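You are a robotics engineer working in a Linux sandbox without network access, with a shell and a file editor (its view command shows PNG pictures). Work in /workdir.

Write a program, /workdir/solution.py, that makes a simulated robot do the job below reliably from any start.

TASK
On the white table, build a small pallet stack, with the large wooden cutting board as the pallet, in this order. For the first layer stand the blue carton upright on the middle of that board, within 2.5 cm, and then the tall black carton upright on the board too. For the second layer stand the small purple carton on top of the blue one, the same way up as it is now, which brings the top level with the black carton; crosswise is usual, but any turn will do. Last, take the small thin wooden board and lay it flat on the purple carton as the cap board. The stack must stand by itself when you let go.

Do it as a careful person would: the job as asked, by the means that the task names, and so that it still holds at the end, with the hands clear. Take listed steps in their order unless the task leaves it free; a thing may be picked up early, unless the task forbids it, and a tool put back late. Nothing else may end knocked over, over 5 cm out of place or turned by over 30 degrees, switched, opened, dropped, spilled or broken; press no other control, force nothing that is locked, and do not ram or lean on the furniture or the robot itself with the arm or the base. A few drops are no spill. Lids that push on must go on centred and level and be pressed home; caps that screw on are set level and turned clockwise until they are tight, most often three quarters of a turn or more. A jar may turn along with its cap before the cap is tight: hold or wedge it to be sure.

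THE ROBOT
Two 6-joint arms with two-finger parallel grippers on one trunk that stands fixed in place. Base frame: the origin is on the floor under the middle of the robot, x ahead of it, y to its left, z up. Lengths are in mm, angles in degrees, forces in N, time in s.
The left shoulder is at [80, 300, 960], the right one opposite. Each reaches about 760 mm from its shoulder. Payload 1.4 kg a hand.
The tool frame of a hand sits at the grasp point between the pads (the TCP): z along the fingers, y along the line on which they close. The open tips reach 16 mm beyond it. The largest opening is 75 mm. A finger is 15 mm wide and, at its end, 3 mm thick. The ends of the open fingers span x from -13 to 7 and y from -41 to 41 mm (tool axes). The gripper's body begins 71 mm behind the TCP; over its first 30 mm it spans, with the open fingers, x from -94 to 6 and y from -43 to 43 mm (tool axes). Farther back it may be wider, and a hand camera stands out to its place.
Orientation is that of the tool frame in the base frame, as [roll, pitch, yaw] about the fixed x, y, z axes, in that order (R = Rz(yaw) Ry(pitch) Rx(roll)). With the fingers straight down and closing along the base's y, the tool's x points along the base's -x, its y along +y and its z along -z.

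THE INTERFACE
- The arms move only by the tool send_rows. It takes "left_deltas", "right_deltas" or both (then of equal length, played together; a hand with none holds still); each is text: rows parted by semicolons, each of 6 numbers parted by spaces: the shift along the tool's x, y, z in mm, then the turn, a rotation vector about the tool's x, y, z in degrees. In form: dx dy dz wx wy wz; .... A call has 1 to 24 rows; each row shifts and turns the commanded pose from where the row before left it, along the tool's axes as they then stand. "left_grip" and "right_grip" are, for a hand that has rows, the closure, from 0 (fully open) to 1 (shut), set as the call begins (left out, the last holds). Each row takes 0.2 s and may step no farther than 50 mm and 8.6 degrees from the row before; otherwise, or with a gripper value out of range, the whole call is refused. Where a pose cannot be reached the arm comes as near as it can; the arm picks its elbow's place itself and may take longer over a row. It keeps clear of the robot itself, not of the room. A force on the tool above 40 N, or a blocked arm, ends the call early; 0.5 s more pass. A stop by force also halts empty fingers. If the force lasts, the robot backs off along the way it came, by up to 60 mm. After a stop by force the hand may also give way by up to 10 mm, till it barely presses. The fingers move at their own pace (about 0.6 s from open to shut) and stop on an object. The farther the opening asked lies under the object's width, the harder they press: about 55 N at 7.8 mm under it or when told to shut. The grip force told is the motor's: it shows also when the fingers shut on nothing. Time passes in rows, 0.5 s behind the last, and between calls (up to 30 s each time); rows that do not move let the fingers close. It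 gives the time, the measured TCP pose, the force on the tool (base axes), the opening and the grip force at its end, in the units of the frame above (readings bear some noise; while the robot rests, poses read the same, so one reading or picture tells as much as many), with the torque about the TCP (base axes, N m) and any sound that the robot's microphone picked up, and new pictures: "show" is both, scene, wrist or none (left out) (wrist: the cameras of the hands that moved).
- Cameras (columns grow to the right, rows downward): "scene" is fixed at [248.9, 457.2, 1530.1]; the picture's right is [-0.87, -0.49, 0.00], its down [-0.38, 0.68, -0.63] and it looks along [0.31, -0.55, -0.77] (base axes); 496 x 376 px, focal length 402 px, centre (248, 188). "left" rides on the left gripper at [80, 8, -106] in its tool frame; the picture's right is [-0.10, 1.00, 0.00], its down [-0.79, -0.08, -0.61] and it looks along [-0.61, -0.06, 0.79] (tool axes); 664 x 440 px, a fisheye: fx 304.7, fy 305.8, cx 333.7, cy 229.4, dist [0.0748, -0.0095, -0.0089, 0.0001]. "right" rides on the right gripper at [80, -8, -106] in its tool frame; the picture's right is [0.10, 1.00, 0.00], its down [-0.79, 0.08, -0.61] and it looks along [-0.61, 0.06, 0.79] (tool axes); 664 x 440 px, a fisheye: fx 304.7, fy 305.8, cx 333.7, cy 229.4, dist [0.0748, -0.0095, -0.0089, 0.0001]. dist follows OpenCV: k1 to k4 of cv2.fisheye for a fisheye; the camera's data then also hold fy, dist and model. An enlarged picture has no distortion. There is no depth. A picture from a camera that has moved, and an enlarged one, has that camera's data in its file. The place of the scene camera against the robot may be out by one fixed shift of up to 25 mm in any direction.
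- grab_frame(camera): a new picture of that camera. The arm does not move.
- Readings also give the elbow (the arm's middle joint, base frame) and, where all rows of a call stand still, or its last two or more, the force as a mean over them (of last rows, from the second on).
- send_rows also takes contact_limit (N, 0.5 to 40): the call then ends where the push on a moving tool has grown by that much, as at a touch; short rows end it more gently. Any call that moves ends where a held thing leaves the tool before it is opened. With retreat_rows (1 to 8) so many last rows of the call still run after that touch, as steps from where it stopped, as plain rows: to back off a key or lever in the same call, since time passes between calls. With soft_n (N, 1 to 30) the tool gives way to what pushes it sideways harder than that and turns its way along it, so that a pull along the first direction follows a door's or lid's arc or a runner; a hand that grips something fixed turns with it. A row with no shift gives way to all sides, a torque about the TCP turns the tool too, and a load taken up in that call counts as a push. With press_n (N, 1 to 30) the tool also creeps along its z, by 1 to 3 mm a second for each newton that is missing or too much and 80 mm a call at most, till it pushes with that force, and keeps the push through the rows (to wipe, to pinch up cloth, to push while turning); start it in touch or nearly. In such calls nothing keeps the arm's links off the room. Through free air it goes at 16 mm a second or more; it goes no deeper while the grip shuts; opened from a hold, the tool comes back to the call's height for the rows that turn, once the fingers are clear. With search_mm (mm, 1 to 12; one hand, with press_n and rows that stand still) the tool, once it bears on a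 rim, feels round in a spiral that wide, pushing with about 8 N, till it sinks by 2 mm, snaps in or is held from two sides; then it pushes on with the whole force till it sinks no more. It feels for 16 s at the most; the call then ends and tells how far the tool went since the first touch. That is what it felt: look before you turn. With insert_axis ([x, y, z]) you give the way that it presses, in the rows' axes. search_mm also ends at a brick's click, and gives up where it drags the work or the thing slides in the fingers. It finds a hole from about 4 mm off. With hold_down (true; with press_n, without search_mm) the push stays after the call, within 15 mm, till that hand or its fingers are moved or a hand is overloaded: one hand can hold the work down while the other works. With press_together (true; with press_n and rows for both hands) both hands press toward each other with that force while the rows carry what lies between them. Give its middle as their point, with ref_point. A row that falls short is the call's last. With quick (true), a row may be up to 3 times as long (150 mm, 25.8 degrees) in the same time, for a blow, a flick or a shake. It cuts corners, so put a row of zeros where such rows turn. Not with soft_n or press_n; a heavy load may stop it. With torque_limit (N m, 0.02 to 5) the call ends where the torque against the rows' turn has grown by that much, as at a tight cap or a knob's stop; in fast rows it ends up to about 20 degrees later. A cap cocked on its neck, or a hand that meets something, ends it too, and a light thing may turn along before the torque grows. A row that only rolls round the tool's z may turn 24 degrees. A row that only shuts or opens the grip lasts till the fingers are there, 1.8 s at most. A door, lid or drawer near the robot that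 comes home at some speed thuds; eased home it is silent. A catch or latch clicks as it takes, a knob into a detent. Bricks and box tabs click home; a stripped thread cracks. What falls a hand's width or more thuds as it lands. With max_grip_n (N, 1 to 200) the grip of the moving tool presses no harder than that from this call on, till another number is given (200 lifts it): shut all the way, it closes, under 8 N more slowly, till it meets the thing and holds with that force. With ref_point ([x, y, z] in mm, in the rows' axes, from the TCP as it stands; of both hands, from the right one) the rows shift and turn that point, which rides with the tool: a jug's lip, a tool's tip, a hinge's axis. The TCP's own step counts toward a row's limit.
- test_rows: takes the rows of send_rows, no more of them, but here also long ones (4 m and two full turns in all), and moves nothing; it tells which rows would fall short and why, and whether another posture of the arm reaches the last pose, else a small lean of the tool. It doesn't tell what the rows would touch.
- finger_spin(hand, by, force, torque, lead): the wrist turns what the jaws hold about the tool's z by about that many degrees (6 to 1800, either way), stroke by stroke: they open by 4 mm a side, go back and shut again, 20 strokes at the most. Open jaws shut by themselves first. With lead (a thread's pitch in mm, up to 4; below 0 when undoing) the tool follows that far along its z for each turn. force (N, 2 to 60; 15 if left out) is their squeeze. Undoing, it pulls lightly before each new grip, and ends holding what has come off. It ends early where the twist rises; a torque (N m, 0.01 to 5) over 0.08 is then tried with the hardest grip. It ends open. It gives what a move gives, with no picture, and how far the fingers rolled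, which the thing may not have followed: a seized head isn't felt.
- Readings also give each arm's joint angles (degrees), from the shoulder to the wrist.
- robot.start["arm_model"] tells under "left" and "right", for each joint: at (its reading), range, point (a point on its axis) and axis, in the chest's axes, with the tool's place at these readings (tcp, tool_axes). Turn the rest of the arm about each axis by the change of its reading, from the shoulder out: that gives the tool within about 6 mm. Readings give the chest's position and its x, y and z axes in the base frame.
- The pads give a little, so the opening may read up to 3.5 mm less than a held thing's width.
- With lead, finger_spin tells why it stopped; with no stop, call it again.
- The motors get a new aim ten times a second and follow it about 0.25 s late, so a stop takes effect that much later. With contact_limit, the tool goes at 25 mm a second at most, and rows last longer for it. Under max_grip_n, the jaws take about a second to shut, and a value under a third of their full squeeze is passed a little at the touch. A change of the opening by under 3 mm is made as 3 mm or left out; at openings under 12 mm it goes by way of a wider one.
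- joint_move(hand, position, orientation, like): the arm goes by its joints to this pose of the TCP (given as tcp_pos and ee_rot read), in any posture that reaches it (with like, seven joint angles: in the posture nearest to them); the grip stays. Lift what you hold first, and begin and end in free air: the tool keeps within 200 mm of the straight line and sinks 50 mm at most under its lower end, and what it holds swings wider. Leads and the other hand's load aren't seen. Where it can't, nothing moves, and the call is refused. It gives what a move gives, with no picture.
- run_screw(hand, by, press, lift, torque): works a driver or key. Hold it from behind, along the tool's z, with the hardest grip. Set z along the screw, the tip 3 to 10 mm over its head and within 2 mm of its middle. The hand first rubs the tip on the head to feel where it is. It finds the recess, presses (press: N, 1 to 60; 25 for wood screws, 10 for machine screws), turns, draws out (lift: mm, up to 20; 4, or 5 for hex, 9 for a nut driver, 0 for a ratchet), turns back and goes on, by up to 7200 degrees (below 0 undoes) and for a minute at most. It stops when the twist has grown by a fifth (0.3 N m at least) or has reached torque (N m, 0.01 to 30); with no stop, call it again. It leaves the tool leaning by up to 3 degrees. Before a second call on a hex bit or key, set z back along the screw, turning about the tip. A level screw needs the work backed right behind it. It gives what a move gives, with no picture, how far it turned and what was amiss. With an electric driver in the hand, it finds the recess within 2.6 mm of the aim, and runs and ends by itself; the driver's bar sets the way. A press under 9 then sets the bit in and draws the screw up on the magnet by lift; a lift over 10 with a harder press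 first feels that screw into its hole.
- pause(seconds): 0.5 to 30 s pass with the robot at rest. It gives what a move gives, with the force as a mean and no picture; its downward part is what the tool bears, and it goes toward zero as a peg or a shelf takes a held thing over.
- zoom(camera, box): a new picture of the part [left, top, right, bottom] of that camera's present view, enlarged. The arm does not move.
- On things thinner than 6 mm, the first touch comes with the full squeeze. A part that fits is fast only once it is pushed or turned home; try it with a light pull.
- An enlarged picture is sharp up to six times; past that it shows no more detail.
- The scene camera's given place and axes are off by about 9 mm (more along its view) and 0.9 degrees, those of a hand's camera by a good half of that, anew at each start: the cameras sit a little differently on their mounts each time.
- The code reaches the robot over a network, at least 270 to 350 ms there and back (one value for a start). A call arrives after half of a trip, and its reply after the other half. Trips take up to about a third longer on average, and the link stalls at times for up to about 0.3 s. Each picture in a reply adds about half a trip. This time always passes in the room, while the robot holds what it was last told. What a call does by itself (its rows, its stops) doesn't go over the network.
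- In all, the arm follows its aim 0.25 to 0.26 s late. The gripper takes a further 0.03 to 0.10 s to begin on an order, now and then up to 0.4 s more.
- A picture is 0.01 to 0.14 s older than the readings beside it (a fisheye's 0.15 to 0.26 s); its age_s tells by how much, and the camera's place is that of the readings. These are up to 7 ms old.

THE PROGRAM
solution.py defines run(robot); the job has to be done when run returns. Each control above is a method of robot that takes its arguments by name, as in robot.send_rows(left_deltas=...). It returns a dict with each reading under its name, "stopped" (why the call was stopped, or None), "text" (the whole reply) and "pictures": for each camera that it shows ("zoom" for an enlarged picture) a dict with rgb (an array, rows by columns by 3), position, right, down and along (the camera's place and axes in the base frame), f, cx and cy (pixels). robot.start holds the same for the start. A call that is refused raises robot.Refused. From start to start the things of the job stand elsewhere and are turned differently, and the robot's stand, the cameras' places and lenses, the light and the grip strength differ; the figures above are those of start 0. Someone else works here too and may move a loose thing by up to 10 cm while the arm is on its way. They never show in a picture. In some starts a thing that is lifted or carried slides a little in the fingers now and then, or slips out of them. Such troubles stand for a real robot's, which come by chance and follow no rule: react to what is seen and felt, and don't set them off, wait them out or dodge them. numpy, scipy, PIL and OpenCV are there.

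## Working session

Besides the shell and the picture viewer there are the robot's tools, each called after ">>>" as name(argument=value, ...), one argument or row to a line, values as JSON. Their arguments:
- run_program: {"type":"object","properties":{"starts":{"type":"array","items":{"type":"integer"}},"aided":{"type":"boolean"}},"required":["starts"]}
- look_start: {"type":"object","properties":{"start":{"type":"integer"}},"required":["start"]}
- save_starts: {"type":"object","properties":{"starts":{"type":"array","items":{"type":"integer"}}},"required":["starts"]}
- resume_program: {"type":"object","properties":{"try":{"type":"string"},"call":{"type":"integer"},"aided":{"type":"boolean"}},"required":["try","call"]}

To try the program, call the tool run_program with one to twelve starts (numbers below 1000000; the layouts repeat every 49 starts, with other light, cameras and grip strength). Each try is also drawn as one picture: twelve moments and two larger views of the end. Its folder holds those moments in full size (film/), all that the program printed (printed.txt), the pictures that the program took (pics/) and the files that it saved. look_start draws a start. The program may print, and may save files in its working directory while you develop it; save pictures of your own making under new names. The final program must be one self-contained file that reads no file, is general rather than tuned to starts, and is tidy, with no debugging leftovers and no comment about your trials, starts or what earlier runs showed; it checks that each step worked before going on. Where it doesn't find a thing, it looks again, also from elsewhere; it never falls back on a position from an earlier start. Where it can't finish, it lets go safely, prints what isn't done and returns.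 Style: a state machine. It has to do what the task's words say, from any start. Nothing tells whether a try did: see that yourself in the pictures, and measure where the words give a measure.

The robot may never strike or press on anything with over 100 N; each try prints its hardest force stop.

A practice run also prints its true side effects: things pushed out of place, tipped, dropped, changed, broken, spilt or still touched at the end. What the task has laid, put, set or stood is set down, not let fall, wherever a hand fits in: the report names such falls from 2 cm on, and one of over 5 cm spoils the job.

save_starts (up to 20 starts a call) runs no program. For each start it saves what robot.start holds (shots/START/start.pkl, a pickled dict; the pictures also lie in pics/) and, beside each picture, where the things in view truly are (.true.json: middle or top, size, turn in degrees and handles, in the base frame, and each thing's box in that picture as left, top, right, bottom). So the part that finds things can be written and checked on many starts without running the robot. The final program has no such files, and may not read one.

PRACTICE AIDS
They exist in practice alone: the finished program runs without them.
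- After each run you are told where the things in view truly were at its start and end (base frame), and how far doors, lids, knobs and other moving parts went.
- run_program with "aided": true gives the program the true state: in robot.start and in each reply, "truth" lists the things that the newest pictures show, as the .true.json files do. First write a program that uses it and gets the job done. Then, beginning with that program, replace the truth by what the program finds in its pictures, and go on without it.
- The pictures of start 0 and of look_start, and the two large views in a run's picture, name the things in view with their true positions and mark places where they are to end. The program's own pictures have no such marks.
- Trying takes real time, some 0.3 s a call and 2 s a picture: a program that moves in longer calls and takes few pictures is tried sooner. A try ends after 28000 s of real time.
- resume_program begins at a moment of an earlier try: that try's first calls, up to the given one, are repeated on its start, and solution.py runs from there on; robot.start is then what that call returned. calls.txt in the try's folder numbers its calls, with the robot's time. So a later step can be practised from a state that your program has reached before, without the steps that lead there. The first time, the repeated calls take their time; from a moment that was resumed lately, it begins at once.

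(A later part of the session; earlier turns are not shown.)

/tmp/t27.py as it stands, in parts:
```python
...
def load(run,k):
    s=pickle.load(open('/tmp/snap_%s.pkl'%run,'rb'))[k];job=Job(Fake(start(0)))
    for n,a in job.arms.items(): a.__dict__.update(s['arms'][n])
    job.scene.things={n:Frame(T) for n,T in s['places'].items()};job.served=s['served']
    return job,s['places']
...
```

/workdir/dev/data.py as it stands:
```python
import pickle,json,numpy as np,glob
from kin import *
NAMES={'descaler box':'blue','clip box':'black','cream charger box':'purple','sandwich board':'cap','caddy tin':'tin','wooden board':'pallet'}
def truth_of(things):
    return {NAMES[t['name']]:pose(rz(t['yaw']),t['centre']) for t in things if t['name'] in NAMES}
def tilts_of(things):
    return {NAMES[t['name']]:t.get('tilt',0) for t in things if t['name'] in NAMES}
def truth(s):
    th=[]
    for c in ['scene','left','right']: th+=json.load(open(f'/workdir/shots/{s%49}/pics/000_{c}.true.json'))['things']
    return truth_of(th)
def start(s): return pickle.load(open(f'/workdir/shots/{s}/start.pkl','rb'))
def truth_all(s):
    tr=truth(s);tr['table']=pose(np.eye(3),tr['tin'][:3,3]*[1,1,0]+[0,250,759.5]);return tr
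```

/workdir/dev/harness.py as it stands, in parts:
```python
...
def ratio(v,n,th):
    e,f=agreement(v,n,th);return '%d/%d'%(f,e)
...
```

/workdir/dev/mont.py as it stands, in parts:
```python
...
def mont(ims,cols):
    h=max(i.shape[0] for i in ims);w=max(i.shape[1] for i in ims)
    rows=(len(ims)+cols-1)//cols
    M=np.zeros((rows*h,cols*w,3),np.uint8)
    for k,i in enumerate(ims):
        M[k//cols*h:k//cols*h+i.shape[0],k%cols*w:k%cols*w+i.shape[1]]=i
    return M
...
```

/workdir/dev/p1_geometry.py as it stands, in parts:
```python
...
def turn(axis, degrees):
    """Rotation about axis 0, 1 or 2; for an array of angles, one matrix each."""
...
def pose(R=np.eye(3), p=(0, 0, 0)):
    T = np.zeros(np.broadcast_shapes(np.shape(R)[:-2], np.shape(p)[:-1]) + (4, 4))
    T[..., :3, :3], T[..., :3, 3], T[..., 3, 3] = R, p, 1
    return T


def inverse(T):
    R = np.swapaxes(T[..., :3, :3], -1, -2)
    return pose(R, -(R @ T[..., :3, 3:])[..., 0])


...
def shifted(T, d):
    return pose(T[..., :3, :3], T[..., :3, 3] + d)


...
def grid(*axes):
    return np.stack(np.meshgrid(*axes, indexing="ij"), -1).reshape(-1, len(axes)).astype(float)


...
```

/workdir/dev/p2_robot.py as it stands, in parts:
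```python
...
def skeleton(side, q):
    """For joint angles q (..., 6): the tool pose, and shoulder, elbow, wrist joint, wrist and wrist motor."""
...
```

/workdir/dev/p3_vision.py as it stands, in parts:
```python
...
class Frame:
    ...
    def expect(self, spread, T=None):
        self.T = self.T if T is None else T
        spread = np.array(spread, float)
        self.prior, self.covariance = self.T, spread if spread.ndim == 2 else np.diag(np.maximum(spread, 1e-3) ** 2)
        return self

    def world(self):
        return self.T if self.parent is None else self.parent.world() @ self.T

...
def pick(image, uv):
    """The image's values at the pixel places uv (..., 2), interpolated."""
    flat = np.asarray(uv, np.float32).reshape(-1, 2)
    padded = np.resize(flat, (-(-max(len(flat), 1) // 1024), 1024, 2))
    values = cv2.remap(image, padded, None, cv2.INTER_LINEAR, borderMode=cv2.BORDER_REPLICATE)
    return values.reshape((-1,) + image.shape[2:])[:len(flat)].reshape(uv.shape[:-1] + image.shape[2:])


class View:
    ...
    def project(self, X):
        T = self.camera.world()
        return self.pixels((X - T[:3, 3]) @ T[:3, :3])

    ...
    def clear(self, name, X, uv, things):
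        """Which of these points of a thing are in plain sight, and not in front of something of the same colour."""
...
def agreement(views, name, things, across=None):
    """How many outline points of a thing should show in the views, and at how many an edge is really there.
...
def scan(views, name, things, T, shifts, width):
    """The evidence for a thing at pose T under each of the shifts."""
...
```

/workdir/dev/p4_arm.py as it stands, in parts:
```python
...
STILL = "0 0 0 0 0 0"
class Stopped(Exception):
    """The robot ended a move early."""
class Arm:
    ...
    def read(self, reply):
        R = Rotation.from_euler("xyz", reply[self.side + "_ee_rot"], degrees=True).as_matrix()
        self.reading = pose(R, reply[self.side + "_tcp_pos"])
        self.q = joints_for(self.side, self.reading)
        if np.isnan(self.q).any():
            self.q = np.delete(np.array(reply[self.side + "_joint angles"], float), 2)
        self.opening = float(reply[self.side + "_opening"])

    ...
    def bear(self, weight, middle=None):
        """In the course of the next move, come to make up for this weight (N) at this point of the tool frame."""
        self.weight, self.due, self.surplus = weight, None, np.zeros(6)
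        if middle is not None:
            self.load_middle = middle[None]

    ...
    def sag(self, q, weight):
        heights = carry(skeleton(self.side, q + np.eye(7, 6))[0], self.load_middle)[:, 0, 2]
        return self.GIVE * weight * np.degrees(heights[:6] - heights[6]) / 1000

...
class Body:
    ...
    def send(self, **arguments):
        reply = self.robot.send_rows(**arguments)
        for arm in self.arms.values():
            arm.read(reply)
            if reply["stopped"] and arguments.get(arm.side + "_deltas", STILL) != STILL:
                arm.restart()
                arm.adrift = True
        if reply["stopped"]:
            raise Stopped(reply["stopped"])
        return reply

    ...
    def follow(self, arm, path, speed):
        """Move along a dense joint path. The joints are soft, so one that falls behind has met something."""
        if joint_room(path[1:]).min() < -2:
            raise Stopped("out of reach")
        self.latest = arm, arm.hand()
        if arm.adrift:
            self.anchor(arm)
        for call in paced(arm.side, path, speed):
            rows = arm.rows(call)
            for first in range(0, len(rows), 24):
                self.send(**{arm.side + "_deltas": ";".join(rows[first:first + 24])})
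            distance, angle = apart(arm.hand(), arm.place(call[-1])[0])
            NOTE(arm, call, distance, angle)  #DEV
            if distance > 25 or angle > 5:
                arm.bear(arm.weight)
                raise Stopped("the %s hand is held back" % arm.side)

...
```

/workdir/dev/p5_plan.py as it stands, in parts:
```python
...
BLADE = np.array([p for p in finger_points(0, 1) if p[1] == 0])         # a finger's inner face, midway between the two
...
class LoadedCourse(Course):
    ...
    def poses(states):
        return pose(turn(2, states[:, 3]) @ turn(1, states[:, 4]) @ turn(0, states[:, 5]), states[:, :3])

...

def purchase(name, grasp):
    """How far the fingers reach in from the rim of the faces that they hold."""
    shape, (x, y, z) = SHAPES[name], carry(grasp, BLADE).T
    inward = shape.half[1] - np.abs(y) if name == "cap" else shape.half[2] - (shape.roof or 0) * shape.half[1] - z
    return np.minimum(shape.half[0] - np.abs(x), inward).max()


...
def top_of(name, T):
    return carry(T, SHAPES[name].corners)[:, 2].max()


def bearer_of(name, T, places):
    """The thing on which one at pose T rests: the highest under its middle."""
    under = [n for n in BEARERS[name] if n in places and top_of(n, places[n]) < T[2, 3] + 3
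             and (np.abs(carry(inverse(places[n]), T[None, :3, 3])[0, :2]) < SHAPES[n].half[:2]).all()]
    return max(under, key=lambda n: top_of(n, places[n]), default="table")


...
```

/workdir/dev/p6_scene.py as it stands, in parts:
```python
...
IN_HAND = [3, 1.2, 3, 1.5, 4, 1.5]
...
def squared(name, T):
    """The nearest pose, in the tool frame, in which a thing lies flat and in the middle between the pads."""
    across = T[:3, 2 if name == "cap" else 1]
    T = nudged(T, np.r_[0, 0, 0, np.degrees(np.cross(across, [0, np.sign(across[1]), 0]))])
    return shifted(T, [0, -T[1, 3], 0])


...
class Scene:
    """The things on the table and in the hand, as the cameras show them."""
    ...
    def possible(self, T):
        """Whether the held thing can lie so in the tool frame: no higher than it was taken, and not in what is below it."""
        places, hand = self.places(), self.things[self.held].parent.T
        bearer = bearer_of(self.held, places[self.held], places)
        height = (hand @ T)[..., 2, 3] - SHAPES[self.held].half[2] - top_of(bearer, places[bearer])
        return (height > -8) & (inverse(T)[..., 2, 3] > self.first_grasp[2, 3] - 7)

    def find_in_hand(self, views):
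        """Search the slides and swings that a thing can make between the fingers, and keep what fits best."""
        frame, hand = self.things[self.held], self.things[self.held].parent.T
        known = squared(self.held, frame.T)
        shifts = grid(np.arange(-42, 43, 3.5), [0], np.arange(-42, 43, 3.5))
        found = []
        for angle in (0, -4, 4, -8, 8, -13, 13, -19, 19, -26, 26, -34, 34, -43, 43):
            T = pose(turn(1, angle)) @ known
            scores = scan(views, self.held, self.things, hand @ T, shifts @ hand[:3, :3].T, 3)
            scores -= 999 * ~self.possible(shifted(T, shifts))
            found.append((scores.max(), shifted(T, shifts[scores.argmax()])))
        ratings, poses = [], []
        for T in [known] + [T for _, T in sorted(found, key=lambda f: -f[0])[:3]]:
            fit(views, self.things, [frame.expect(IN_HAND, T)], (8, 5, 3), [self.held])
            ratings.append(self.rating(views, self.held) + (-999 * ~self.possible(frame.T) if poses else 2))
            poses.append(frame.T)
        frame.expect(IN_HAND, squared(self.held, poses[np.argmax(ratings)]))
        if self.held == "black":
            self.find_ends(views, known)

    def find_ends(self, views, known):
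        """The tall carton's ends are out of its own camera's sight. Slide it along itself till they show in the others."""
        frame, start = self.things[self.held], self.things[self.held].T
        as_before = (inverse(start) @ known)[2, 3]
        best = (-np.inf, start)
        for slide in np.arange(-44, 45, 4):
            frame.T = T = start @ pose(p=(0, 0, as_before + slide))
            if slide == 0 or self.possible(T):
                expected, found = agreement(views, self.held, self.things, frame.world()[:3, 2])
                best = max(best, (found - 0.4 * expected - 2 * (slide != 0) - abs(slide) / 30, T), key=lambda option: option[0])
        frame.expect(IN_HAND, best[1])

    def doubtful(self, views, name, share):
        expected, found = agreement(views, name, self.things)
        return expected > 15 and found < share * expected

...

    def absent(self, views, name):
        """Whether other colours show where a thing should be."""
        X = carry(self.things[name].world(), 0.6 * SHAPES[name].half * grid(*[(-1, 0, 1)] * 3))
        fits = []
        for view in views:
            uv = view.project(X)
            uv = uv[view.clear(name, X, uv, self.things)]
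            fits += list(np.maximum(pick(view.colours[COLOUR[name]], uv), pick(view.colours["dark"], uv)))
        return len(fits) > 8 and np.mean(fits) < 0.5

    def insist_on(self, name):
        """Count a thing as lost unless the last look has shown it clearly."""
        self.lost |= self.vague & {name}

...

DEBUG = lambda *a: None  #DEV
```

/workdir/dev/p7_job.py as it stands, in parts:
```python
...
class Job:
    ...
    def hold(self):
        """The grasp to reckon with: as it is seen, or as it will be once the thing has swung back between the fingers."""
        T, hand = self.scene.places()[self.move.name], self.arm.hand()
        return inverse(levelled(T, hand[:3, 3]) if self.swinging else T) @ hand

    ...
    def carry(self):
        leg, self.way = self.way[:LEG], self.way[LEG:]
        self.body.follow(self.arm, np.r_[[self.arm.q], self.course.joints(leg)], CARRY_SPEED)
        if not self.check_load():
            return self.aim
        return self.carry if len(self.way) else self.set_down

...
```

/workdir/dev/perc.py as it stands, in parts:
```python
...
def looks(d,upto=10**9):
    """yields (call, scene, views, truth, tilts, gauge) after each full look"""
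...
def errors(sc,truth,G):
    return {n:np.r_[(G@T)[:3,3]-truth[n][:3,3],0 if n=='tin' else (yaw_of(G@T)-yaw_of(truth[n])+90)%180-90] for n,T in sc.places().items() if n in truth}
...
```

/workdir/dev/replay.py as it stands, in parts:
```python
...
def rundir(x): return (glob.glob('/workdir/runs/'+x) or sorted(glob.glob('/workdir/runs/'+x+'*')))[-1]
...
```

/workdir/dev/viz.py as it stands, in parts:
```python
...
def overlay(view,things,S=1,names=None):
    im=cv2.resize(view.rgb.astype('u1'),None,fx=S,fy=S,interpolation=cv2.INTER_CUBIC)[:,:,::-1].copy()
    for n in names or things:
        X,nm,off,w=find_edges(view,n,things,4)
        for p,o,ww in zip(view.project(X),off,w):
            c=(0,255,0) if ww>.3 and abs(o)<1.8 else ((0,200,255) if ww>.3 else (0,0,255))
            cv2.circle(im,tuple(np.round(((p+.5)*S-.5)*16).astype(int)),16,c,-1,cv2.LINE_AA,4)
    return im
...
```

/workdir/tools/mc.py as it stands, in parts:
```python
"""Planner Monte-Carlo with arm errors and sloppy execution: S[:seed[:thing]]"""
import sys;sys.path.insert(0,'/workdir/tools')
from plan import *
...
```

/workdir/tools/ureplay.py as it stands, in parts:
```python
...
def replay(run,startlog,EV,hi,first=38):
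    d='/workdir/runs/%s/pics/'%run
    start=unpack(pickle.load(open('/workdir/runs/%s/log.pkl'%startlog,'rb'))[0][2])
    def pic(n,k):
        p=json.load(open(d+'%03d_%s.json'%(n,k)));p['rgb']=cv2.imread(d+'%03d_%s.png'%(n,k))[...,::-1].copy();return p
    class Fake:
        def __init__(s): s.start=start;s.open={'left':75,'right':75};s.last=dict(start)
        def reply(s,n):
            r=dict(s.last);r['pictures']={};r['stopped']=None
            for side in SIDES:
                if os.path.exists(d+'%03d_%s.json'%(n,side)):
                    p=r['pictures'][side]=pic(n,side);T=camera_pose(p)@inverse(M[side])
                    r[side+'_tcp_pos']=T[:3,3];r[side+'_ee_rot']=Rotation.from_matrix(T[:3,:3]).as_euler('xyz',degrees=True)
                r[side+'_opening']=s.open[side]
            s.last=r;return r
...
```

```bash
cd /workdir; rm -rf dev_bak_024; cp -r dev dev_bak_024; python3 - <<'EOF'
import re
def sub(f,a,b):
    s=open(f).read();assert s.count(a)==1,(f,a,s.count(a));open(f,'w').write(s.replace(a,b))
sub('dev/p4_arm.py','''            if reply["stopped"] and arguments.get(arm.side + "_deltas", STILL) != STILL:''','''            if reply["stopped"] and arm.side + "_deltas" in arguments:''')
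sub('dev/p4_arm.py','''                arm.bear(arm.weight)
                raise Stopped("the %s hand is held back" % arm.side)''','''                arm.adrift = True
                raise Stopped("the %s hand is held back" % arm.side)''')
sub('dev/p5_plan.py','''def purchase(name, grasp):
    """How far the fingers reach in from the rim of the faces that they hold."""
    shape, (x, y, z) = SHAPES[name], carry(grasp, BLADE).T
    inward = shape.half[1] - np.abs(y) if name == "cap" else shape.half[2] - (shape.roof or 0) * shape.half[1] - z
    return np.minimum(shape.half[0] - np.abs(x), inward).max()''','''def purchase(name, grasps):
    """How far the fingers reach in from the rim of the faces that they hold."""
    shape, (x, y, z) = SHAPES[name], np.moveaxis(carry(grasps, BLADE), -1, 0)
    inward = shape.half[1] - np.abs(y) if name == "cap" else shape.half[2] - (shape.roof or 0) * shape.half[1] - z
    return np.minimum(shape.half[0] - np.abs(x), inward).max(-1)''')
EOF
grep -n "def anchor" -A16 dev/p4_arm.py
```

```text
156:    def anchor(self, arm):
157-        """Set the robot's aim to where the arm is, so that rows count from a known pose again."""
158-        T, arm.adrift = skeleton(arm.side, arm.q + arm.sag(arm.q, arm.weight))[0], False
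159-        try:
160-            reply = self.robot.joint_move(hand=arm.side, position=T[:3, 3].tolist(), like=np.insert(arm.q, 2, 0).tolist(),
161-                                          orientation=Rotation.from_matrix(T[:3, :3]).as_euler("xyz", degrees=True).tolist())
162-        except self.robot.Refused:
163-            return
164-        arm.read(reply)
165-        arm.restart()
166-        if not reply["stopped"]:
167-            arm.command, arm.borne = T, arm.weight
168-
169-    def follow(self, arm, path, speed):
170-        """Move along a dense joint path. The joints are soft, so one that falls behind has met something."""
171-        if joint_room(path[1:]).min() < -2:
172-            raise Stopped("out of reach")
```

```bash
cd /workdir; python3 - <<'EOF'
def sub(f,a,b):
    s=open(f).read();assert s.count(a)==1,(f,a,s.count(a));open(f,'w').write(s.replace(a,b))
sub('dev/p4_arm.py','''        T, arm.adrift = skeleton(arm.side, arm.q + arm.sag(arm.q, arm.weight))[0], False
''','''        T, arm.adrift = skeleton(arm.side, arm.q + arm.sag(arm.q, arm.weight))[0], False
        arm.bear(arm.weight)
''')
f='dev/p6_scene.py'
sub(f,'''        """Whether the held thing can lie so in the tool frame: no higher than it was taken, and not in what is below it."""
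        places, hand = self.places(), self.things[self.held].parent.T
        bearer = bearer_of(self.held, places[self.held], places)
        height = (hand @ T)[..., 2, 3] - SHAPES[self.held].half[2] - top_of(bearer, places[bearer])
        return (height > -8) & (inverse(T)[..., 2, 3] > self.first_grasp[2, 3] - 7)
''','''        """Whether the held thing can lie so in the tool frame: between the fingers, no higher than it was taken, and
        not in what is below it."""
        name, places, grasp = self.held, self.places(), inverse(T)
        bearer = bearer_of(name, places[name], places)
        height = carry(self.things[name].parent.T @ T, SHAPES[name].corners)[..., 2].min(-1) - top_of(bearer, places[bearer])
        return (purchase(name, grasp) > -6) & (grasp[..., 2, 3] > self.first_grasp[2, 3] - 7) & (height > -12)
''')
sub(f,'''        shifts = grid(np.arange(-42, 43, 3.5), [0], np.arange(-42, 43, 3.5))
        found = []
        for angle in (0, -4, 4, -8, 8, -13, 13, -19, 19, -26, 26, -34, 34, -43, 43):
            T = pose(turn(1, angle)) @ known
            scores = scan(views, self.held, self.things, hand @ T, shifts @ hand[:3, :3].T, 3)
            scores -= 999 * ~self.possible(shifted(T, shifts))
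            found.append((scores.max(), shifted(T, shifts[scores.argmax()])))
''','''        slides = grid(np.arange(-63, 64, 3.5), [0], np.arange(-63, 64, 3.5))
        found = []
        for angle in (0, -4, 4, -8, 8, -13, 13, -19, 19, -26, 26, -34, 34, -43, 43):
            T = pose(turn(1, angle)) @ known
            shifts = slides[self.possible(shifted(T, slides))]
            if len(shifts):
                scores = scan(views, self.held, self.things, hand @ T, shifts @ hand[:3, :3].T, 3)
                found.append((scores.max(), shifted(T, shifts[scores.argmax()])))
''')
sub(f,'''        for slide in np.arange(-44, 45, 4):
''','''        for slide in np.r_[-as_before, -64:65:2]:
''')
EOF
cat > /tmp/u4908.py <<'EOF'
import sys;sys.path.insert(0,'/workdir/tools')
from ureplay import *
import time
EV={74:('black','left'),98:('left',),121:('black','left'),159:('left',),214:('blue','left'),244:('left',),283:('black','left'),298:('left',),314:('black','left'),344:('left',)}
for w,n,sc,views in replay('024_start4908','026_start4908',EV,373):
    if w=='before': t0=time.process_time()
    if w=='after' and (sc.held or n>340):
        P=sc.places();m=sc.held or 'black'
        print(n,sc.held,P[m][:3,3].round(),'axis',P[m][:3,2]*100,'+'.join(harness.ratio([v],m,sc.things) for v in views),(sc.grasp()[:3,3],round(purchase(m,sc.grasp()))) if sc.held else '',sc.lost,sc.vague,'%.1fs'%(time.process_time()-t0),flush=True)
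        if n>=350: pickle.dump((sc.things,views),open('/tmp/s%d.pkl'%n,'wb'))
EOF
time python3 /tmp/u4908.py
```

```text
survey True
86 black [417. 195. 867.] axis [ 3.1 -1.2 99.9] 81/88+19/28+12/25 (array([-7.7, -0.5, 64.9]), 26) set() set() 3.0s
89 black [426. 191. 872.] axis [  0.5  -0.6 100. ] 80/86+15/28+14/27 (array([-7.7, -0.4, 64.9]), 26) set() set() 3.3s
94 black [430. 189. 867.] axis [  0.4   0.8 100. ] 78/84+22/28+11/25 (array([-7.9, -0.4, 64.6]), 26) set() set() 3.2s
98 black [431. 189. 867.] axis [  0.3   0.5 100. ] 78/83+23/30+11/24 (array([-8. , -0.4, 64.2]), 26) set() set() 3.1s
128 black [431. 188. 886.] axis [  0.1  -0.4 100. ] 68/69+23/29+16/27 (array([-1. , -1. , 48.7]), 33) set() set() 3.3s
132 black [430. 224. 920.] axis [  1.3  -0.3 100. ] 63/68+19/30+7/19 (array([-0.8, -0.5, 49.3]), 33) set() set() 4.1s
135 black [474. 252. 929.] axis [ -0.6   0.1 100. ] 62/70+19/26+6/12 (array([-1.1, -0.6, 49.3]), 33) set() set() 3.5s
138 black [529. 258. 929.] axis [ -0.3  -0.1 100. ] 66/70+13/17+5/8 (array([-1.1, -0.7, 49.1]), 33) set() set() 3.3s
142 black [581. 247. 925.] axis [ -0.1  -1.4 100. ] 70/70+6/9+8/8 (array([-1.3, -0.7, 49.1]), 33) set() set() 3.1s
145 black [635. 234. 916.] axis [  0.8  -3.  100. ] 70/70+7/7+6/6 (array([-1.3, -0.6, 50.1]), 33) set() set() 2.8s
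148 black [661. 207. 898.] axis [  0.6  -2.2 100. ] 69/69+5/6+9/9 (array([-1.4, -0.4, 50.7]), 33) set() set() 2.8s
152 black [671. 169. 880.] axis [  0.  -0. 100.] 68/69+9/9+4/5 (array([-1.1, -0.5, 51. ]), 33) set() set() 2.6s
156 black [670. 168. 868.] axis [  0.2  -0.5 100. ] 68/69+11/11+5/5 (array([-1.1, -0.5, 51. ]), 33) set() set() 2.2s
159 black [673. 170. 862.] axis [ -0.2   0.3 100. ] 69/70+11/11+5/5 (array([-1.2, -0.5, 50.1]), 33) set() set() 2.1s
219 blue [540. 144. 849.] axis [ -1.1  -0.2 100. ] 76/106+17/19+24/29 (array([ 1.6, -0.7, 21.9]), 41) set() set() 2.5s
222 blue [548.  88. 865.] axis [  0.4  -1.4 100. ] 80/103+14/19+28/31 (array([-0.9,  0. , 21.3]), 44) set() set() 3.0s
226 blue [555.  29. 876.] axis [  0.7  -0.2 100. ] 95/105+14/15+28/31 (array([-0.2, -0.2, 21.3]), 43) set() set() 3.3s
229 blue [567. -24. 877.] axis [  0.5  -0.6 100. ] 95/104+13/13+29/31 (array([-0.1, -0.3, 20.5]), 43) set() set() 3.0s
232 blue [584. -69. 863.] axis [  1.   -0.9 100. ] 95/104+24/28+27/31 (array([-0. , -0.7, 21.4]), 43) set() set() 2.4s
235 blue [587. -82. 860.] axis [  1.1  -0.7 100. ] 96/104+22/27+28/32 (array([ 0. , -0.7, 21.5]), 43) set() set() 2.3s
240 blue [586. -82. 842.] axis [ -1.6   0.1 100. ] 101/104+19/23+23/30 (array([ 0.2, -0.6, 24.9]), 43) set() set() 2.1s
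244 blue [588. -81. 842.] axis [ -0.5   0.5 100. ] 101/104+24/27+24/31 (array([ 0.3, -0.7, 24.2]), 43) set() set() 2.1s
291 black [665. 169. 870.] axis [  2.3   0.1 100. ] 77/83+10/11+0/2 (array([-4.2, -0.3, 61.2]), 30) set() set() 2.6s
295 black [671. 167. 870.] axis [  0.1   0.1 100. ] 78/83+9/10+0/3 (array([-4.3, -0.3, 61.2]), 30) set() set() 2.5s
298 black [673. 168. 863.] axis [ -0.4   0.1 100. ] 77/82+11/11+0/4 (array([-4.2, -0.3, 61.1]), 30) set() set() 2.6s
321 black [672. 166. 886.] axis [  0.2   0.1 100. ] 68/69+9/9+2/8 (array([ 1.2,  0.2, 46.5]), 35) set() set() 2.6s
325 black [662. 147. 910.] axis [  0.   -1.1 100. ] 69/69+5/8+0/7 (array([-2.8, -1.4, 46.6]), 31) set() set() 3.1s
328 black [620. 113. 910.] axis [  0.5  -1.  100. ] 69/69+8/13+0/4 (array([-2.6, -1.3, 47. ]), 31) set() set() 3.1s
331 black [581.  82. 911.] axis [ -0.4   0.3 100. ] 67/68+7/16+0/2 (array([-2.8, -1.4, 46.6]), 31) set() set() 3.1s
334 black [544.  53. 914.] axis [-2.1 -5.1 99.8] 64/68+10/20+0/5 (array([-2.4, -1.4, 47.2]), 31) set() set() 3.1s
337 black [506.  37. 875.] axis [ -5.6 -20.5  97.7] 79/95+18/23+3/9 (array([-0.7, -1.9, 90.9]), 4) set() set() 3.0s
341 black [500.  35. 874.] axis [ -6.2 -22.7  97.2] 82/96+20/25+3/9 (array([-0.4, -1.8, 89.8]), 5) set() set() 3.2s
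344 black [497.  32. 877.] axis [ -6.  -24.4  96.8] 81/95+18/25+3/8 (array([-0.2, -1.4, 88.7]), 5) set() set() 3.2s
350 None [454. 148. 795.] axis [ 14.9 -98.9   0. ] 0/0+23/32+14/26  set() set() 4.1s
354 None [454. 148. 795.] axis [ 14.2 -99.   -0. ] 31/49+22/31+17/28  set() set() 0.9s
357 None [453. 148. 795.] axis [ 13.9 -99.   -0. ] 51/66+22/31+13/26  set() set() 1.0s
361 None [453. 148. 795.] axis [ 14.1 -99.   -0. ] 87/102+23/31+6/20  set() set() 0.9s
364 None [453. 148. 795.] axis [ 14.2 -99.   -0. ] 108/130+22/28+3/17  set() set() 0.9s
368 None [453. 147. 795.] axis [ 14.2 -99.   -0. ] 114/137+23/28+3/16  set() set() 0.9s
373 None [453. 147. 795.] axis [ 14.1 -99.   -0. ] 58/58+10/16+7/24  set() set() 0.9s
real	1m43.285s
user	2m51.792s
sys	0m0.701s
```

```bash
cd /workdir; cat > /tmp/u4908b.py <<'EOF'
import sys;sys.path.insert(0,'/workdir/tools')
from ureplay import *
import copy
EV={74:('black','left'),98:('left',),121:('black','left'),159:('left',),214:('blue','left'),244:('left',),283:('black','left'),298:('left',),314:('black','left'),344:('left',)}
orig=Scene.find_in_hand
N=[0]
def spy(sc,views):
    if N[0]>=321 or N[0] in (86,128,145,291):
        body=sc.body.robot;sc.body.robot=None
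        pickle.dump((sc,views),open('/tmp/h%d.pkl'%N[0],'wb'));sc.body.robot=body
    orig(sc,views)
Scene.find_in_hand=spy
for w,n,sc,views in replay('024_start4908','026_start4908',EV,344):
    N[0]=n
EOF
python3 /tmp/u4908b.py; cat > /tmp/h.py <<'EOF'
import sys;sys.path.insert(0,'/workdir/tools')
from ureplay import *
sc,views=pickle.load(open('/tmp/h%s.pkl'%sys.argv[1],'rb'))
f=sc.things['black'];known=f.T;ims=[]
print('first',sc.first_grasp[:3,3],'hand',f.parent.T[:3,3])
for s in range(0,-60,-3):
    f.T=T=known@pose(p=(0,0,s))
    print(s,sc.grasp()[:3,3],'possible',sc.possible(T),'purchase %.0f'%purchase('black',sc.grasp()),'z %.0f'%f.world()[2,3],'scan',[round(float(scan([v],'black',sc.things,f.world(),np.zeros((1,3)),3)[0]),1) for v in views],[harness.ratio([v],'black',sc.things) for v in views],'ends',['%d/%d'%agreement([v],'black',sc.things,f.world()[:3,2])[::-1] for v in views])
    if s in (0,-48): ims+=[overlay(v,sc.things,1,['black']) for v in views]
cv2.imwrite('/workdir/view/a.png',mont(ims,3))
EOF
python3 /tmp/h.py 325
```

```text
survey True
first [-0.5  1.  46.6] hand [662.6 144.4 956.6]
0 [ 1.2  0.2 46.5] possible True purchase 35 z 910 scan [3.9, 2.7, -1.8] ['0/69', '0/6', '0/7'] ends ['0/0', '0/2', '0/7']
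-3 [ 1.2  0.2 49.5] possible True purchase 35 z 907 scan [3.9, 2.6, -1.8] ['0/68', '0/6', '0/6'] ends ['0/0', '0/2', '0/6']
-6 [ 1.2  0.2 52.5] possible True purchase 35 z 904 scan [3.6, 3.5, -1.2] ['0/70', '0/7', '0/6'] ends ['0/1', '0/2', '0/6']
-9 [ 1.2  0.2 55.5] possible True purchase 35 z 901 scan [3.5, 3.7, -1.2] ['0/76', '0/7', '0/5'] ends ['0/8', '0/2', '0/5']
-12 [ 1.2  0.2 58.5] possible True purchase 34 z 898 scan [2.4, 3.7, -1.2] ['0/83', '0/7', '0/3'] ends ['0/14', '0/2', '0/3']
-15 [ 1.2  0.2 61.5] possible True purchase 31 z 895 scan [2.4, 3.6, -1.2] ['0/92', '0/8', '0/3'] ends ['0/21', '0/3', '0/3']
-18 [ 1.2  0.2 64.5] possible True purchase 28 z 892 scan [1.5, 3.5, -1.2] ['0/96', '0/8', '0/3'] ends ['0/26', '0/3', '0/1']
-21 [ 1.2  0.2 67.5] possible True purchase 26 z 889 scan [2.5, 4.4, -0.6] ['0/96', '0/9', '0/0'] ends ['0/25', '0/3', '0/0']
-24 [ 1.2  0.2 70.5] possible True purchase 26 z 886 scan [2.5, 4.5, 0.0] ['0/98', '0/9', '0/0'] ends ['0/27', '0/3', '0/0']
-27 [ 1.2  0.2 73.5] possible True purchase 25 z 883 scan [2.3, 4.3, 0.0] ['0/99', '0/9', '0/0'] ends ['0/27', '0/3', '0/0']
-30 [ 1.2  0.2 76.5] possible True purchase 22 z 880 scan [3.4, 4.1, 0.0] ['0/99', '0/9', '0/1'] ends ['0/26', '0/3', '0/0']
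-33 [ 1.2  0.2 79.5] possible True purchase 19 z 877 scan [3.3, 5.0, 0.0] ['0/99', '0/9', '0/1'] ends ['0/26', '0/3', '0/0']
-36 [ 1.2  0.2 82.5] possible True purchase 16 z 874 scan [1.8, 7.7, 0.0] ['0/100', '0/9', '0/0'] ends ['0/26', '0/3', '0/0']
-39 [ 1.2  0.2 85.5] possible True purchase 13 z 871 scan [4.3, 7.9, 0.0] ['2/102', '0/9', '0/0'] ends ['2/26', '0/3', '0/0']
-42 [ 1.2  0.2 88.5] possible True purchase 10 z 868 scan [5.9, 7.6, 0.0] ['5/104', '3/10', '0/0'] ends ['5/26', '3/3', '0/0']
-45 [ 1.2  0.2 91.5] possible True purchase 7 z 865 scan [9.9, 7.2, -0.3] ['2/104', '3/10', '0/1'] ends ['2/27', '3/3', '0/0']
-48 [ 1.2  0.2 94.5] possible True purchase 4 z 862 scan [8.5, 8.0, -0.3] ['0/104', '2/10', '0/1'] ends ['0/28', '2/3', '0/0']
-51 [ 1.2  0.2 97.5] possible True purchase 1 z 859 scan [6.0, 7.3, -0.2] ['0/102', '0/10', '0/2'] ends ['0/29', '0/3', '0/0']
-54 [  1.2   0.2 100.5] possible True purchase -2 z 856 scan [5.9, 3.6, -0.2] ['0/101', '0/10', '0/2'] ends ['0/32', '0/3', '0/0']
-57 [  1.2   0.2 103.5] possible True purchase -5 z 853 scan [5.8, 2.2, 0.0] ['0/100', '0/11', '0/2'] ends ['0/35', '0/3', '0/0']
```

View /workdir/view/a.png

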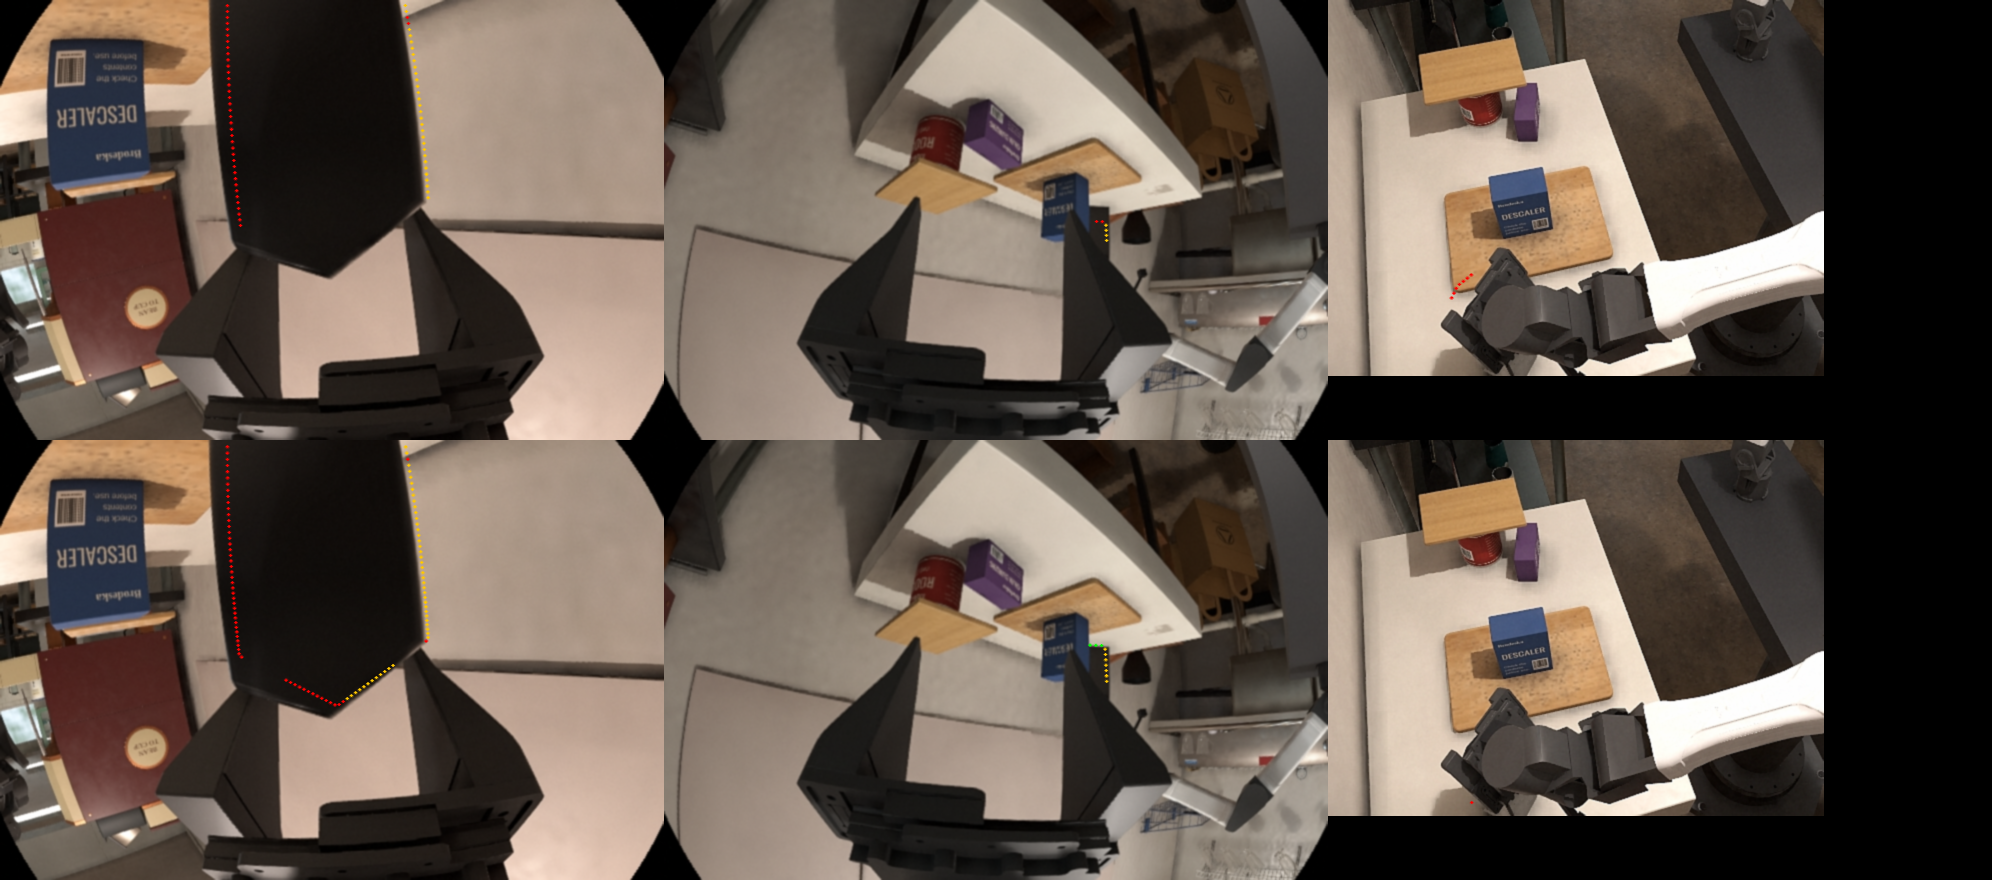

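```bash
cd /workdir; python3 - <<'EOF'
def sub(f,a,b):
    s=open(f).read();assert s.count(a)==1,(f,a,s.count(a));open(f,'w').write(s.replace(a,b))
f='dev/p6_scene.py'
sub(f,'''        frame.expect(IN_HAND, squared(self.held, poses[np.argmax(ratings)]))
        if self.held == "black":
            self.find_ends(views, known)
''','''        T = poses[np.argmax(ratings)]
        frame.expect(IN_HAND, squared(self.held, self.slid(views, T, known) if self.held == "black" else T))
''')
s=open(f).read()
a=s.index('    def find_ends(');b=s.index('    def doubtful(')
s=s[:a]+'''    def slid(self, views, start, known):
        """The tall carton's ends are often hidden from its own camera. Slide it along itself to where they fit best."""
        frame, as_before = self.things[self.held], (inverse(start) @ known)[2, 3]
        best = (-np.inf, start)
        for slide in np.r_[-as_before, -64:65:2]:
            frame.T = T = start @ pose(p=(0, 0, as_before + slide))
            if slide == 0 or self.possible(T):
                expected, found = agreement(views, self.held, self.things, frame.world()[:3, 2])
                gaps = np.sum(self.filling(views, self.held, grid((-0.8, 0.8), (-0.3, 0.3), (-0.9, 0.5, 0.6, 0.7, 0.8))) < 0.2)
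                rating = found - 0.4 * expected - 0.5 * gaps - 2 * (slide != 0) - abs(slide) / 30
                SLID(slide, expected, found, gaps, rating)  #DEV
                best = max(best, (rating, T), key=lambda option: option[0])
        return best[1]

'''+s[b:]
a=s.index('    def absent(');b=s.index('    def insist_on(')
s=s[:a]+'''    def filling(self, views, name, shares):
        """How well a thing's colour shows at points within it, given as shares of its half sizes, wherever they are in sight."""
        X = carry(self.things[name].world(), shares * SHAPES[name].half)
        fits = []
        for view in views:
            uv = view.project(X)
            uv = uv[view.clear(name, X, uv, self.things)]
            fits.append(np.maximum(pick(view.colours[COLOUR[name]], uv), pick(view.colours["dark"], uv)))
        return np.concatenate(fits)

    def absent(self, views, name):
        """Whether other colours show where a thing should be."""
        fits = self.filling(views, name, grid(*[(-0.6, 0, 0.6)] * 3))
        return len(fits) > 8 and fits.mean() < 0.5

'''+s[b:]
s=s.replace("DEBUG = lambda *a: None  #DEV","DEBUG = SLID = lambda *a: None  #DEV")
open(f,'w').write(s)
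EOF
cat > /tmp/h.py <<'EOF'
import sys;sys.path.insert(0,'/workdir/tools')
from ureplay import *
for n in sys.argv[1:]:
    sc,views=pickle.load(open('/tmp/h%s.pkl'%n,'rb'))
    L=[];p6_scene.SLID=lambda *a:L.append(a)
    g=sc.grasp()[:3,3];sc.find_in_hand(views);print(n,g,'->',sc.grasp()[:3,3])
    print('   '+' '.join('%.0f:%d/%d,%d=%.0f'%(s,f,e,gp,r) for s,e,f,gp,r in L if s%4==0 or s==L[0][0] or r==max(l[4] for l in L)))
EOF
python3 /tmp/h.py 86 128 145 291 321 325 328 331 334 337 341
```

```text
86 [-0.9 -0.  47.9] -> [-7.6 -0.  64.9]
   -17:13/19,1=2 -32:0/31,2=-16 -28:0/32,2=-17 -24:5/31,2=-11 -20:5/27,1=-9 -16:7/18,1=-3 -12:1/8,1=-5 -8:0/6,1=-5 -4:0/6,1=-5 0:0/6,1=-3 4:0/6,1=-5
128 [-0.6 -0.  47.5] -> [-0.9 -0.  47.5]
   -1:7/8,1=2 -36:0/32,1=-16 -32:0/34,2=-17 -28:2/34,1=-14 -24:2/32,1=-13 -20:1/32,1=-15 -16:0/28,1=-13 -12:0/20,1=-11 -8:1/11,1=-6 -4:8/8,1=2 0:8/8,1=4 4:0/9,1=-6
145 [-1.3 -0.7 49.1] -> [-1.3 -0.  49.1]
   -2:4/4,0=0 -52:0/35,2=-19 -48:0/32,2=-17 -44:0/30,1=-16 -40:0/27,2=-15 -36:0/28,1=-15 -32:0/30,1=-16 -28:0/29,1=-15 -24:0/29,1=-15 -20:0/28,0=-14 -16:0/29,0=-14 -12:0/19,0=-10 -8:2/10,0=-4 -4:3/3,0=-0 0:4/4,0=2 4:2/4,0=-2 8:0/4,0=-4
291 [-1.1 -0.  45.2] -> [-4.3  0.  61.3]
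   -16:9/16,0=0 -36:0/30,0=-15 -32:0/29,0=-15 -28:0/28,0=-14 -24:2/30,0=-13 -20:4/24,0=-8 -16:9/16,0=0 -12:0/7,0=-5 -8:0/5,0=-4 -4:0/6,0=-5 0:0/6,0=-2 4:0/6,0=-5
321 [-0.5  0.  46.6] -> [ 1.2  0.  46.6]
   -1:3/6,0=-1 -36:0/29,2=-16 -32:0/29,2=-16 -28:0/33,0=-15 -24:1/33,0=-15 -20:1/32,0=-14 -16:1/29,0=-13 -12:3/20,0=-7 -8:3/11,0=-4 -4:5/6,0=0 0:3/6,0=1 4:3/6,0=-2
325 [ 1.2  0.2 46.5] -> [-3.1  0.  93.5]
   -47:20/31,0=5 -56:0/38,0=-19 -52:0/34,0=-17 -48:8/32,0=-8 -44:6/30,0=-9 -40:3/29,0=-12 -36:0/30,0=-15 -32:0/30,0=-15 -28:0/29,1=-15 -24:0/29,2=-15 -20:0/28,3=-15 -16:0/19,5=-13 -12:0/10,5=-9 -8:0/7,6=-8 -4:0/8,9=-10 0:0/10,10=-9 4:0/11,11=-12
328 [-2.8 -1.4 46.6] -> [-2.7  0.  93.8]
   -47:21/32,0=5 -56:0/37,0=-18 -52:0/34,0=-17 -48:15/33,0=-1 -44:7/31,0=-9 -40:0/31,0=-16 -36:0/31,0=-16 -32:0/31,0=-15 -28:0/31,1=-16 -24:0/30,2=-16 -20:0/29,3=-16 -16:0/20,5=-13 -12:0/11,5=-9 -8:0/6,6=-8 -4:0/5,9=-9 0:0/6,10=-7 4:0/8,11=-10
331 [-2.6 -1.3 47. ] -> [-2.9  0.  93.8]
   -47:23/32,0=7 -56:0/36,0=-18 -52:0/33,0=-17 -48:4/31,0=-12 -44:7/32,0=-9 -40:4/32,0=-11 -36:0/34,0=-16 -32:0/34,0=-16 -28:1/34,1=-16 -24:0/34,2=-17 -20:1/34,3=-16 -16:1/26,5=-14 -12:1/16,5=-10 -8:1/9,6=-8 -4:0/8,8=-9 0:1/8,8=-6 4:0/7,10=-10
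334 [-2.8 -1.4 46.6] -> [-2.   0.  92.6]
   -47:17/35,2=-1 -56:5/38,1=-15 -52:5/36,2=-14 -48:15/35,2=-3 -46:17/34,1=0 -44:7/32,1=-10 -40:3/33,1=-13 -36:0/35,1=-18 -32:0/38,0=-18 -28:2/37,1=-16 -24:2/36,2=-16 -20:0/38,2=-18 -16:1/28,4=-14 -12:0/18,3=-10 -8:0/12,5=-9 -4:0/10,5=-8 0:0/10,6=-6 4:0/9,8=-10
337 [-2.4 -1.4 47.2] -> [-0.8 -0.  90.9]
   -44:16/27,0=2 -52:2/27,1=-13 -48:3/28,1=-12 -44:16/27,0=2 -40:3/29,1=-12 -36:3/29,0=-11 -32:3/35,0=-14 -28:1/36,2=-16 -24:1/36,3=-17 -20:2/36,3=-17 -16:2/28,3=-13 -12:0/20,5=-13 -8:0/15,4=-10 -4:0/11,3=-8 0:0/11,4=-6 4:0/11,4=-8
341 [-0.7 -1.9 90.9] -> [-0.5 -0.  89.8]
   1:18/30,1=4 -8:3/27,2=-11 -4:4/29,2=-10 0:7/29,1=-4 4:8/32,1=-7 8:2/31,1=-13 12:2/36,2=-15 16:1/36,2=-16 20:1/35,2=-16 24:1/36,3=-17 28:1/29,3=-15 32:2/21,2=-10 36:1/15,2=-8 40:0/11,1=-8 44:0/11,3=-9 48:0/14,2=-10
```

```bash
cd /workdir; sed -i 's/(-0.9, 0.5, 0.6, 0.7, 0.8))/(-0.9, 0.5, 0.6, 0.7, 0.8, 0.9))/' dev/p6_scene.py; python3 /tmp/h.py 86 291 | cut -c1-250; ls -d runs/*/log.pkl | sed 's/runs\///; s/\/log.pkl//' | tr '\n' ' '; cd dev; (OMP_NUM_THREADS=1 python3 perc.py -v 026_start4937 > /tmp/p1.txt 2>&1 &) ; OMP_NUM_THREADS=1 python3 perc.py -v 026_start4908; cat /tmp/p1.txt
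```

```text
86 [-0.9 -0.  47.9] -> [-7.6 -0.  64.9]
   -17:13/19,1=2 -32:0/31,2=-16 -28:0/32,2=-17 -24:5/31,2=-11 -20:5/27,1=-9 -16:7/18,1=-3 -12:1/8,1=-5 -8:0/6,2=-6 -4:0/6,1=-5 0:0/6,1=-3 4:0/6,1=-5
291 [-1.1 -0.  45.2] -> [-4.3  0.  61.3]
   -16:9/16,0=0 -36:0/30,0=-15 -32:0/29,0=-15 -28:0/28,0=-14 -24:2/30,0=-13 -20:4/24,0=-8 -16:9/16,0=0 -12:0/7,0=-5 -8:0/5,0=-4 -4:0/6,0=-5 0:0/6,1=-3 4:0/6,2=-6
004_start20 005_start0 005_start13 005_start2 005_start21 005_start7 007_start0 008_start0 009_start18 010_start18 011_start16 011_start18 011_start19 011_start2 012_start1 012_start10 012_start16 012_start18 012_start19 012_start2 012_start20 012_start29 012_start39 012_start9 013_start1 013_start16 013_start18 013_start19 013_start28 013_start30 014_start1 014_start11 014_start12 014_start14 014_start22 014_start24 014_start28 014_start3 014_start37 014_start4 014_start6 014_start8 015_start15 015_start17 015_start23 015_start24 015_start25 015_start26 015_start27 015_start28 015_start31 015_start37 015_start4 015_start8 018_start0 018_start13 018_start17 018_start21 018_start32 018_start33 018_start34 018_start35 018_start36 018_start37 018_start5 018_start7 022_start1012 022_start1019 026_start4908 026_start4937 026_start4908 143 looks 156s pal 3@527/1d/0.76 blu 4@486/2d/0.71 bla 5@95/2d/0.60 pur 3@431/1d/0.58 tin 2@518/0d/0.46 cap 5@365/1d/0.62
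  [160] BLACK 14/28+59/64+2/4(-2,4,21,1) 
  [163] BLACK 34/36+64/74+7/13(-2,4,5,-0) 
  [236] tin 0/0+9/25+0/0(1,-1,1,0) 
  [334] tin 0/0+26/50+0/7(11,1,0,0) 
  [337] tin 0/0+27/45+0/7(11,1,0,0) 
  [340] tin 0/0+25/40+0/7(11,1,0,0) 
  [343] tin 0/0+22/38+0/7(11,1,0,0) 
  [346] tin 0/0+22/32+0/5(10,-4,0,0) 
  [349] tin 0/0+18/18+0/5(10,-4,0,0) 
  [352] tin 0/0+17/17+0/5(10,-4,0,0) 
  [355] tin 0/0+16/16+0/5(10,-4,0,0) 
  [360] tin 0/0+16/19+0/5(10,-4,0,0) 
  [364] tin 0/0+27/37+0/5(10,-4,0,0) 
  [367] tin 0/0+23/45+0/5(10,-4,0,0) 
  [370] tin 0/0+22/48+0/5(10,-4,0,0) 
  [376] tin 0/0+17/27+0/9(17,8,0,0) 
026_start4937 89 looks 111s pal 4@196/1d/0.75 blu 5@343/2d/0.63 bla 22@160/2d/0.53 pur 3@343/1d/0.60 tin 19@376/0d/0.39 cap 5@334/1d/0.73
```

```bash
cd /workdir; cat > /tmp/h2.py <<'EOF'
import sys;sys.path.insert(0,'/workdir/dev')
from perc import *
L=[];p6_scene.SLID=lambda *a:L.append(a)
want=[int(a) for a in sys.argv[2:]];ims=[]
for i,sc,views,truth,tilts,G in looks(rundir(sys.argv[1]),max(want)):
    if i in want:
        print(i,errors(sc,truth,G)['black'],' '.join('%.0f:%d/%d,%d=%.0f'%(s,f,e,gp,r) for s,e,f,gp,r in L))
        ims+=[overlay(v,sc.things,1,['black']) for v in views]
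    L.clear()
cv2.imwrite('/workdir/view/a.png',mont(ims,3))
EOF
python3 /tmp/h2.py 026_start4937 160 163
```

```text
160 [-2.1  4.  21.4  0.6] -23:9/35,0=-7 -34:0/34,0=-17 -32:0/34,0=-17 -30:1/35,0=-16 -28:1/36,0=-16 -26:9/36,0=-7 -24:9/35,0=-7 -22:9/35,0=-7 -20:10/35,0=-7 -18:3/35,0=-13 -16:3/33,0=-13 -14:10/31,0=-4 -12:8/29,0=-5 -10:7/25,0=-5 -8:1/21,0=-9 -6:2/20,0=-8 -4:1/17,0=-8 -2:1/11,0=-5 0:1/11,0=-3 2:1/11,1=-6 4:1/11,0=-5 6:1/11,0=-5
163 [-1.9  3.5  5.1 -0.4] -1:1/20,1=-9 -46:2/41,0=-18 -44:4/41,0=-16 -42:4/42,0=-15 -40:4/41,0=-15 -38:4/41,0=-15 -36:3/42,0=-17 -34:6/42,0=-13 -32:5/43,0=-15 -30:4/42,0=-16 -28:5/42,0=-14 -26:5/42,0=-14 -24:5/42,0=-14 -22:10/42,0=-10 -20:10/43,0=-9 -18:13/43,0=-6 -16:10/39,0=-8 -14:13/36,0=-3 -12:7/36,0=-10 -10:4/32,0=-11 -8:2/29,0=-11 -6:2/25,1=-10 -4:1/22,1=-10 -2:3/20,1=-7 0:1/20,1=-7 2:1/20,1=-9 4:1/20,2=-10 6:1/20,2=-10
```

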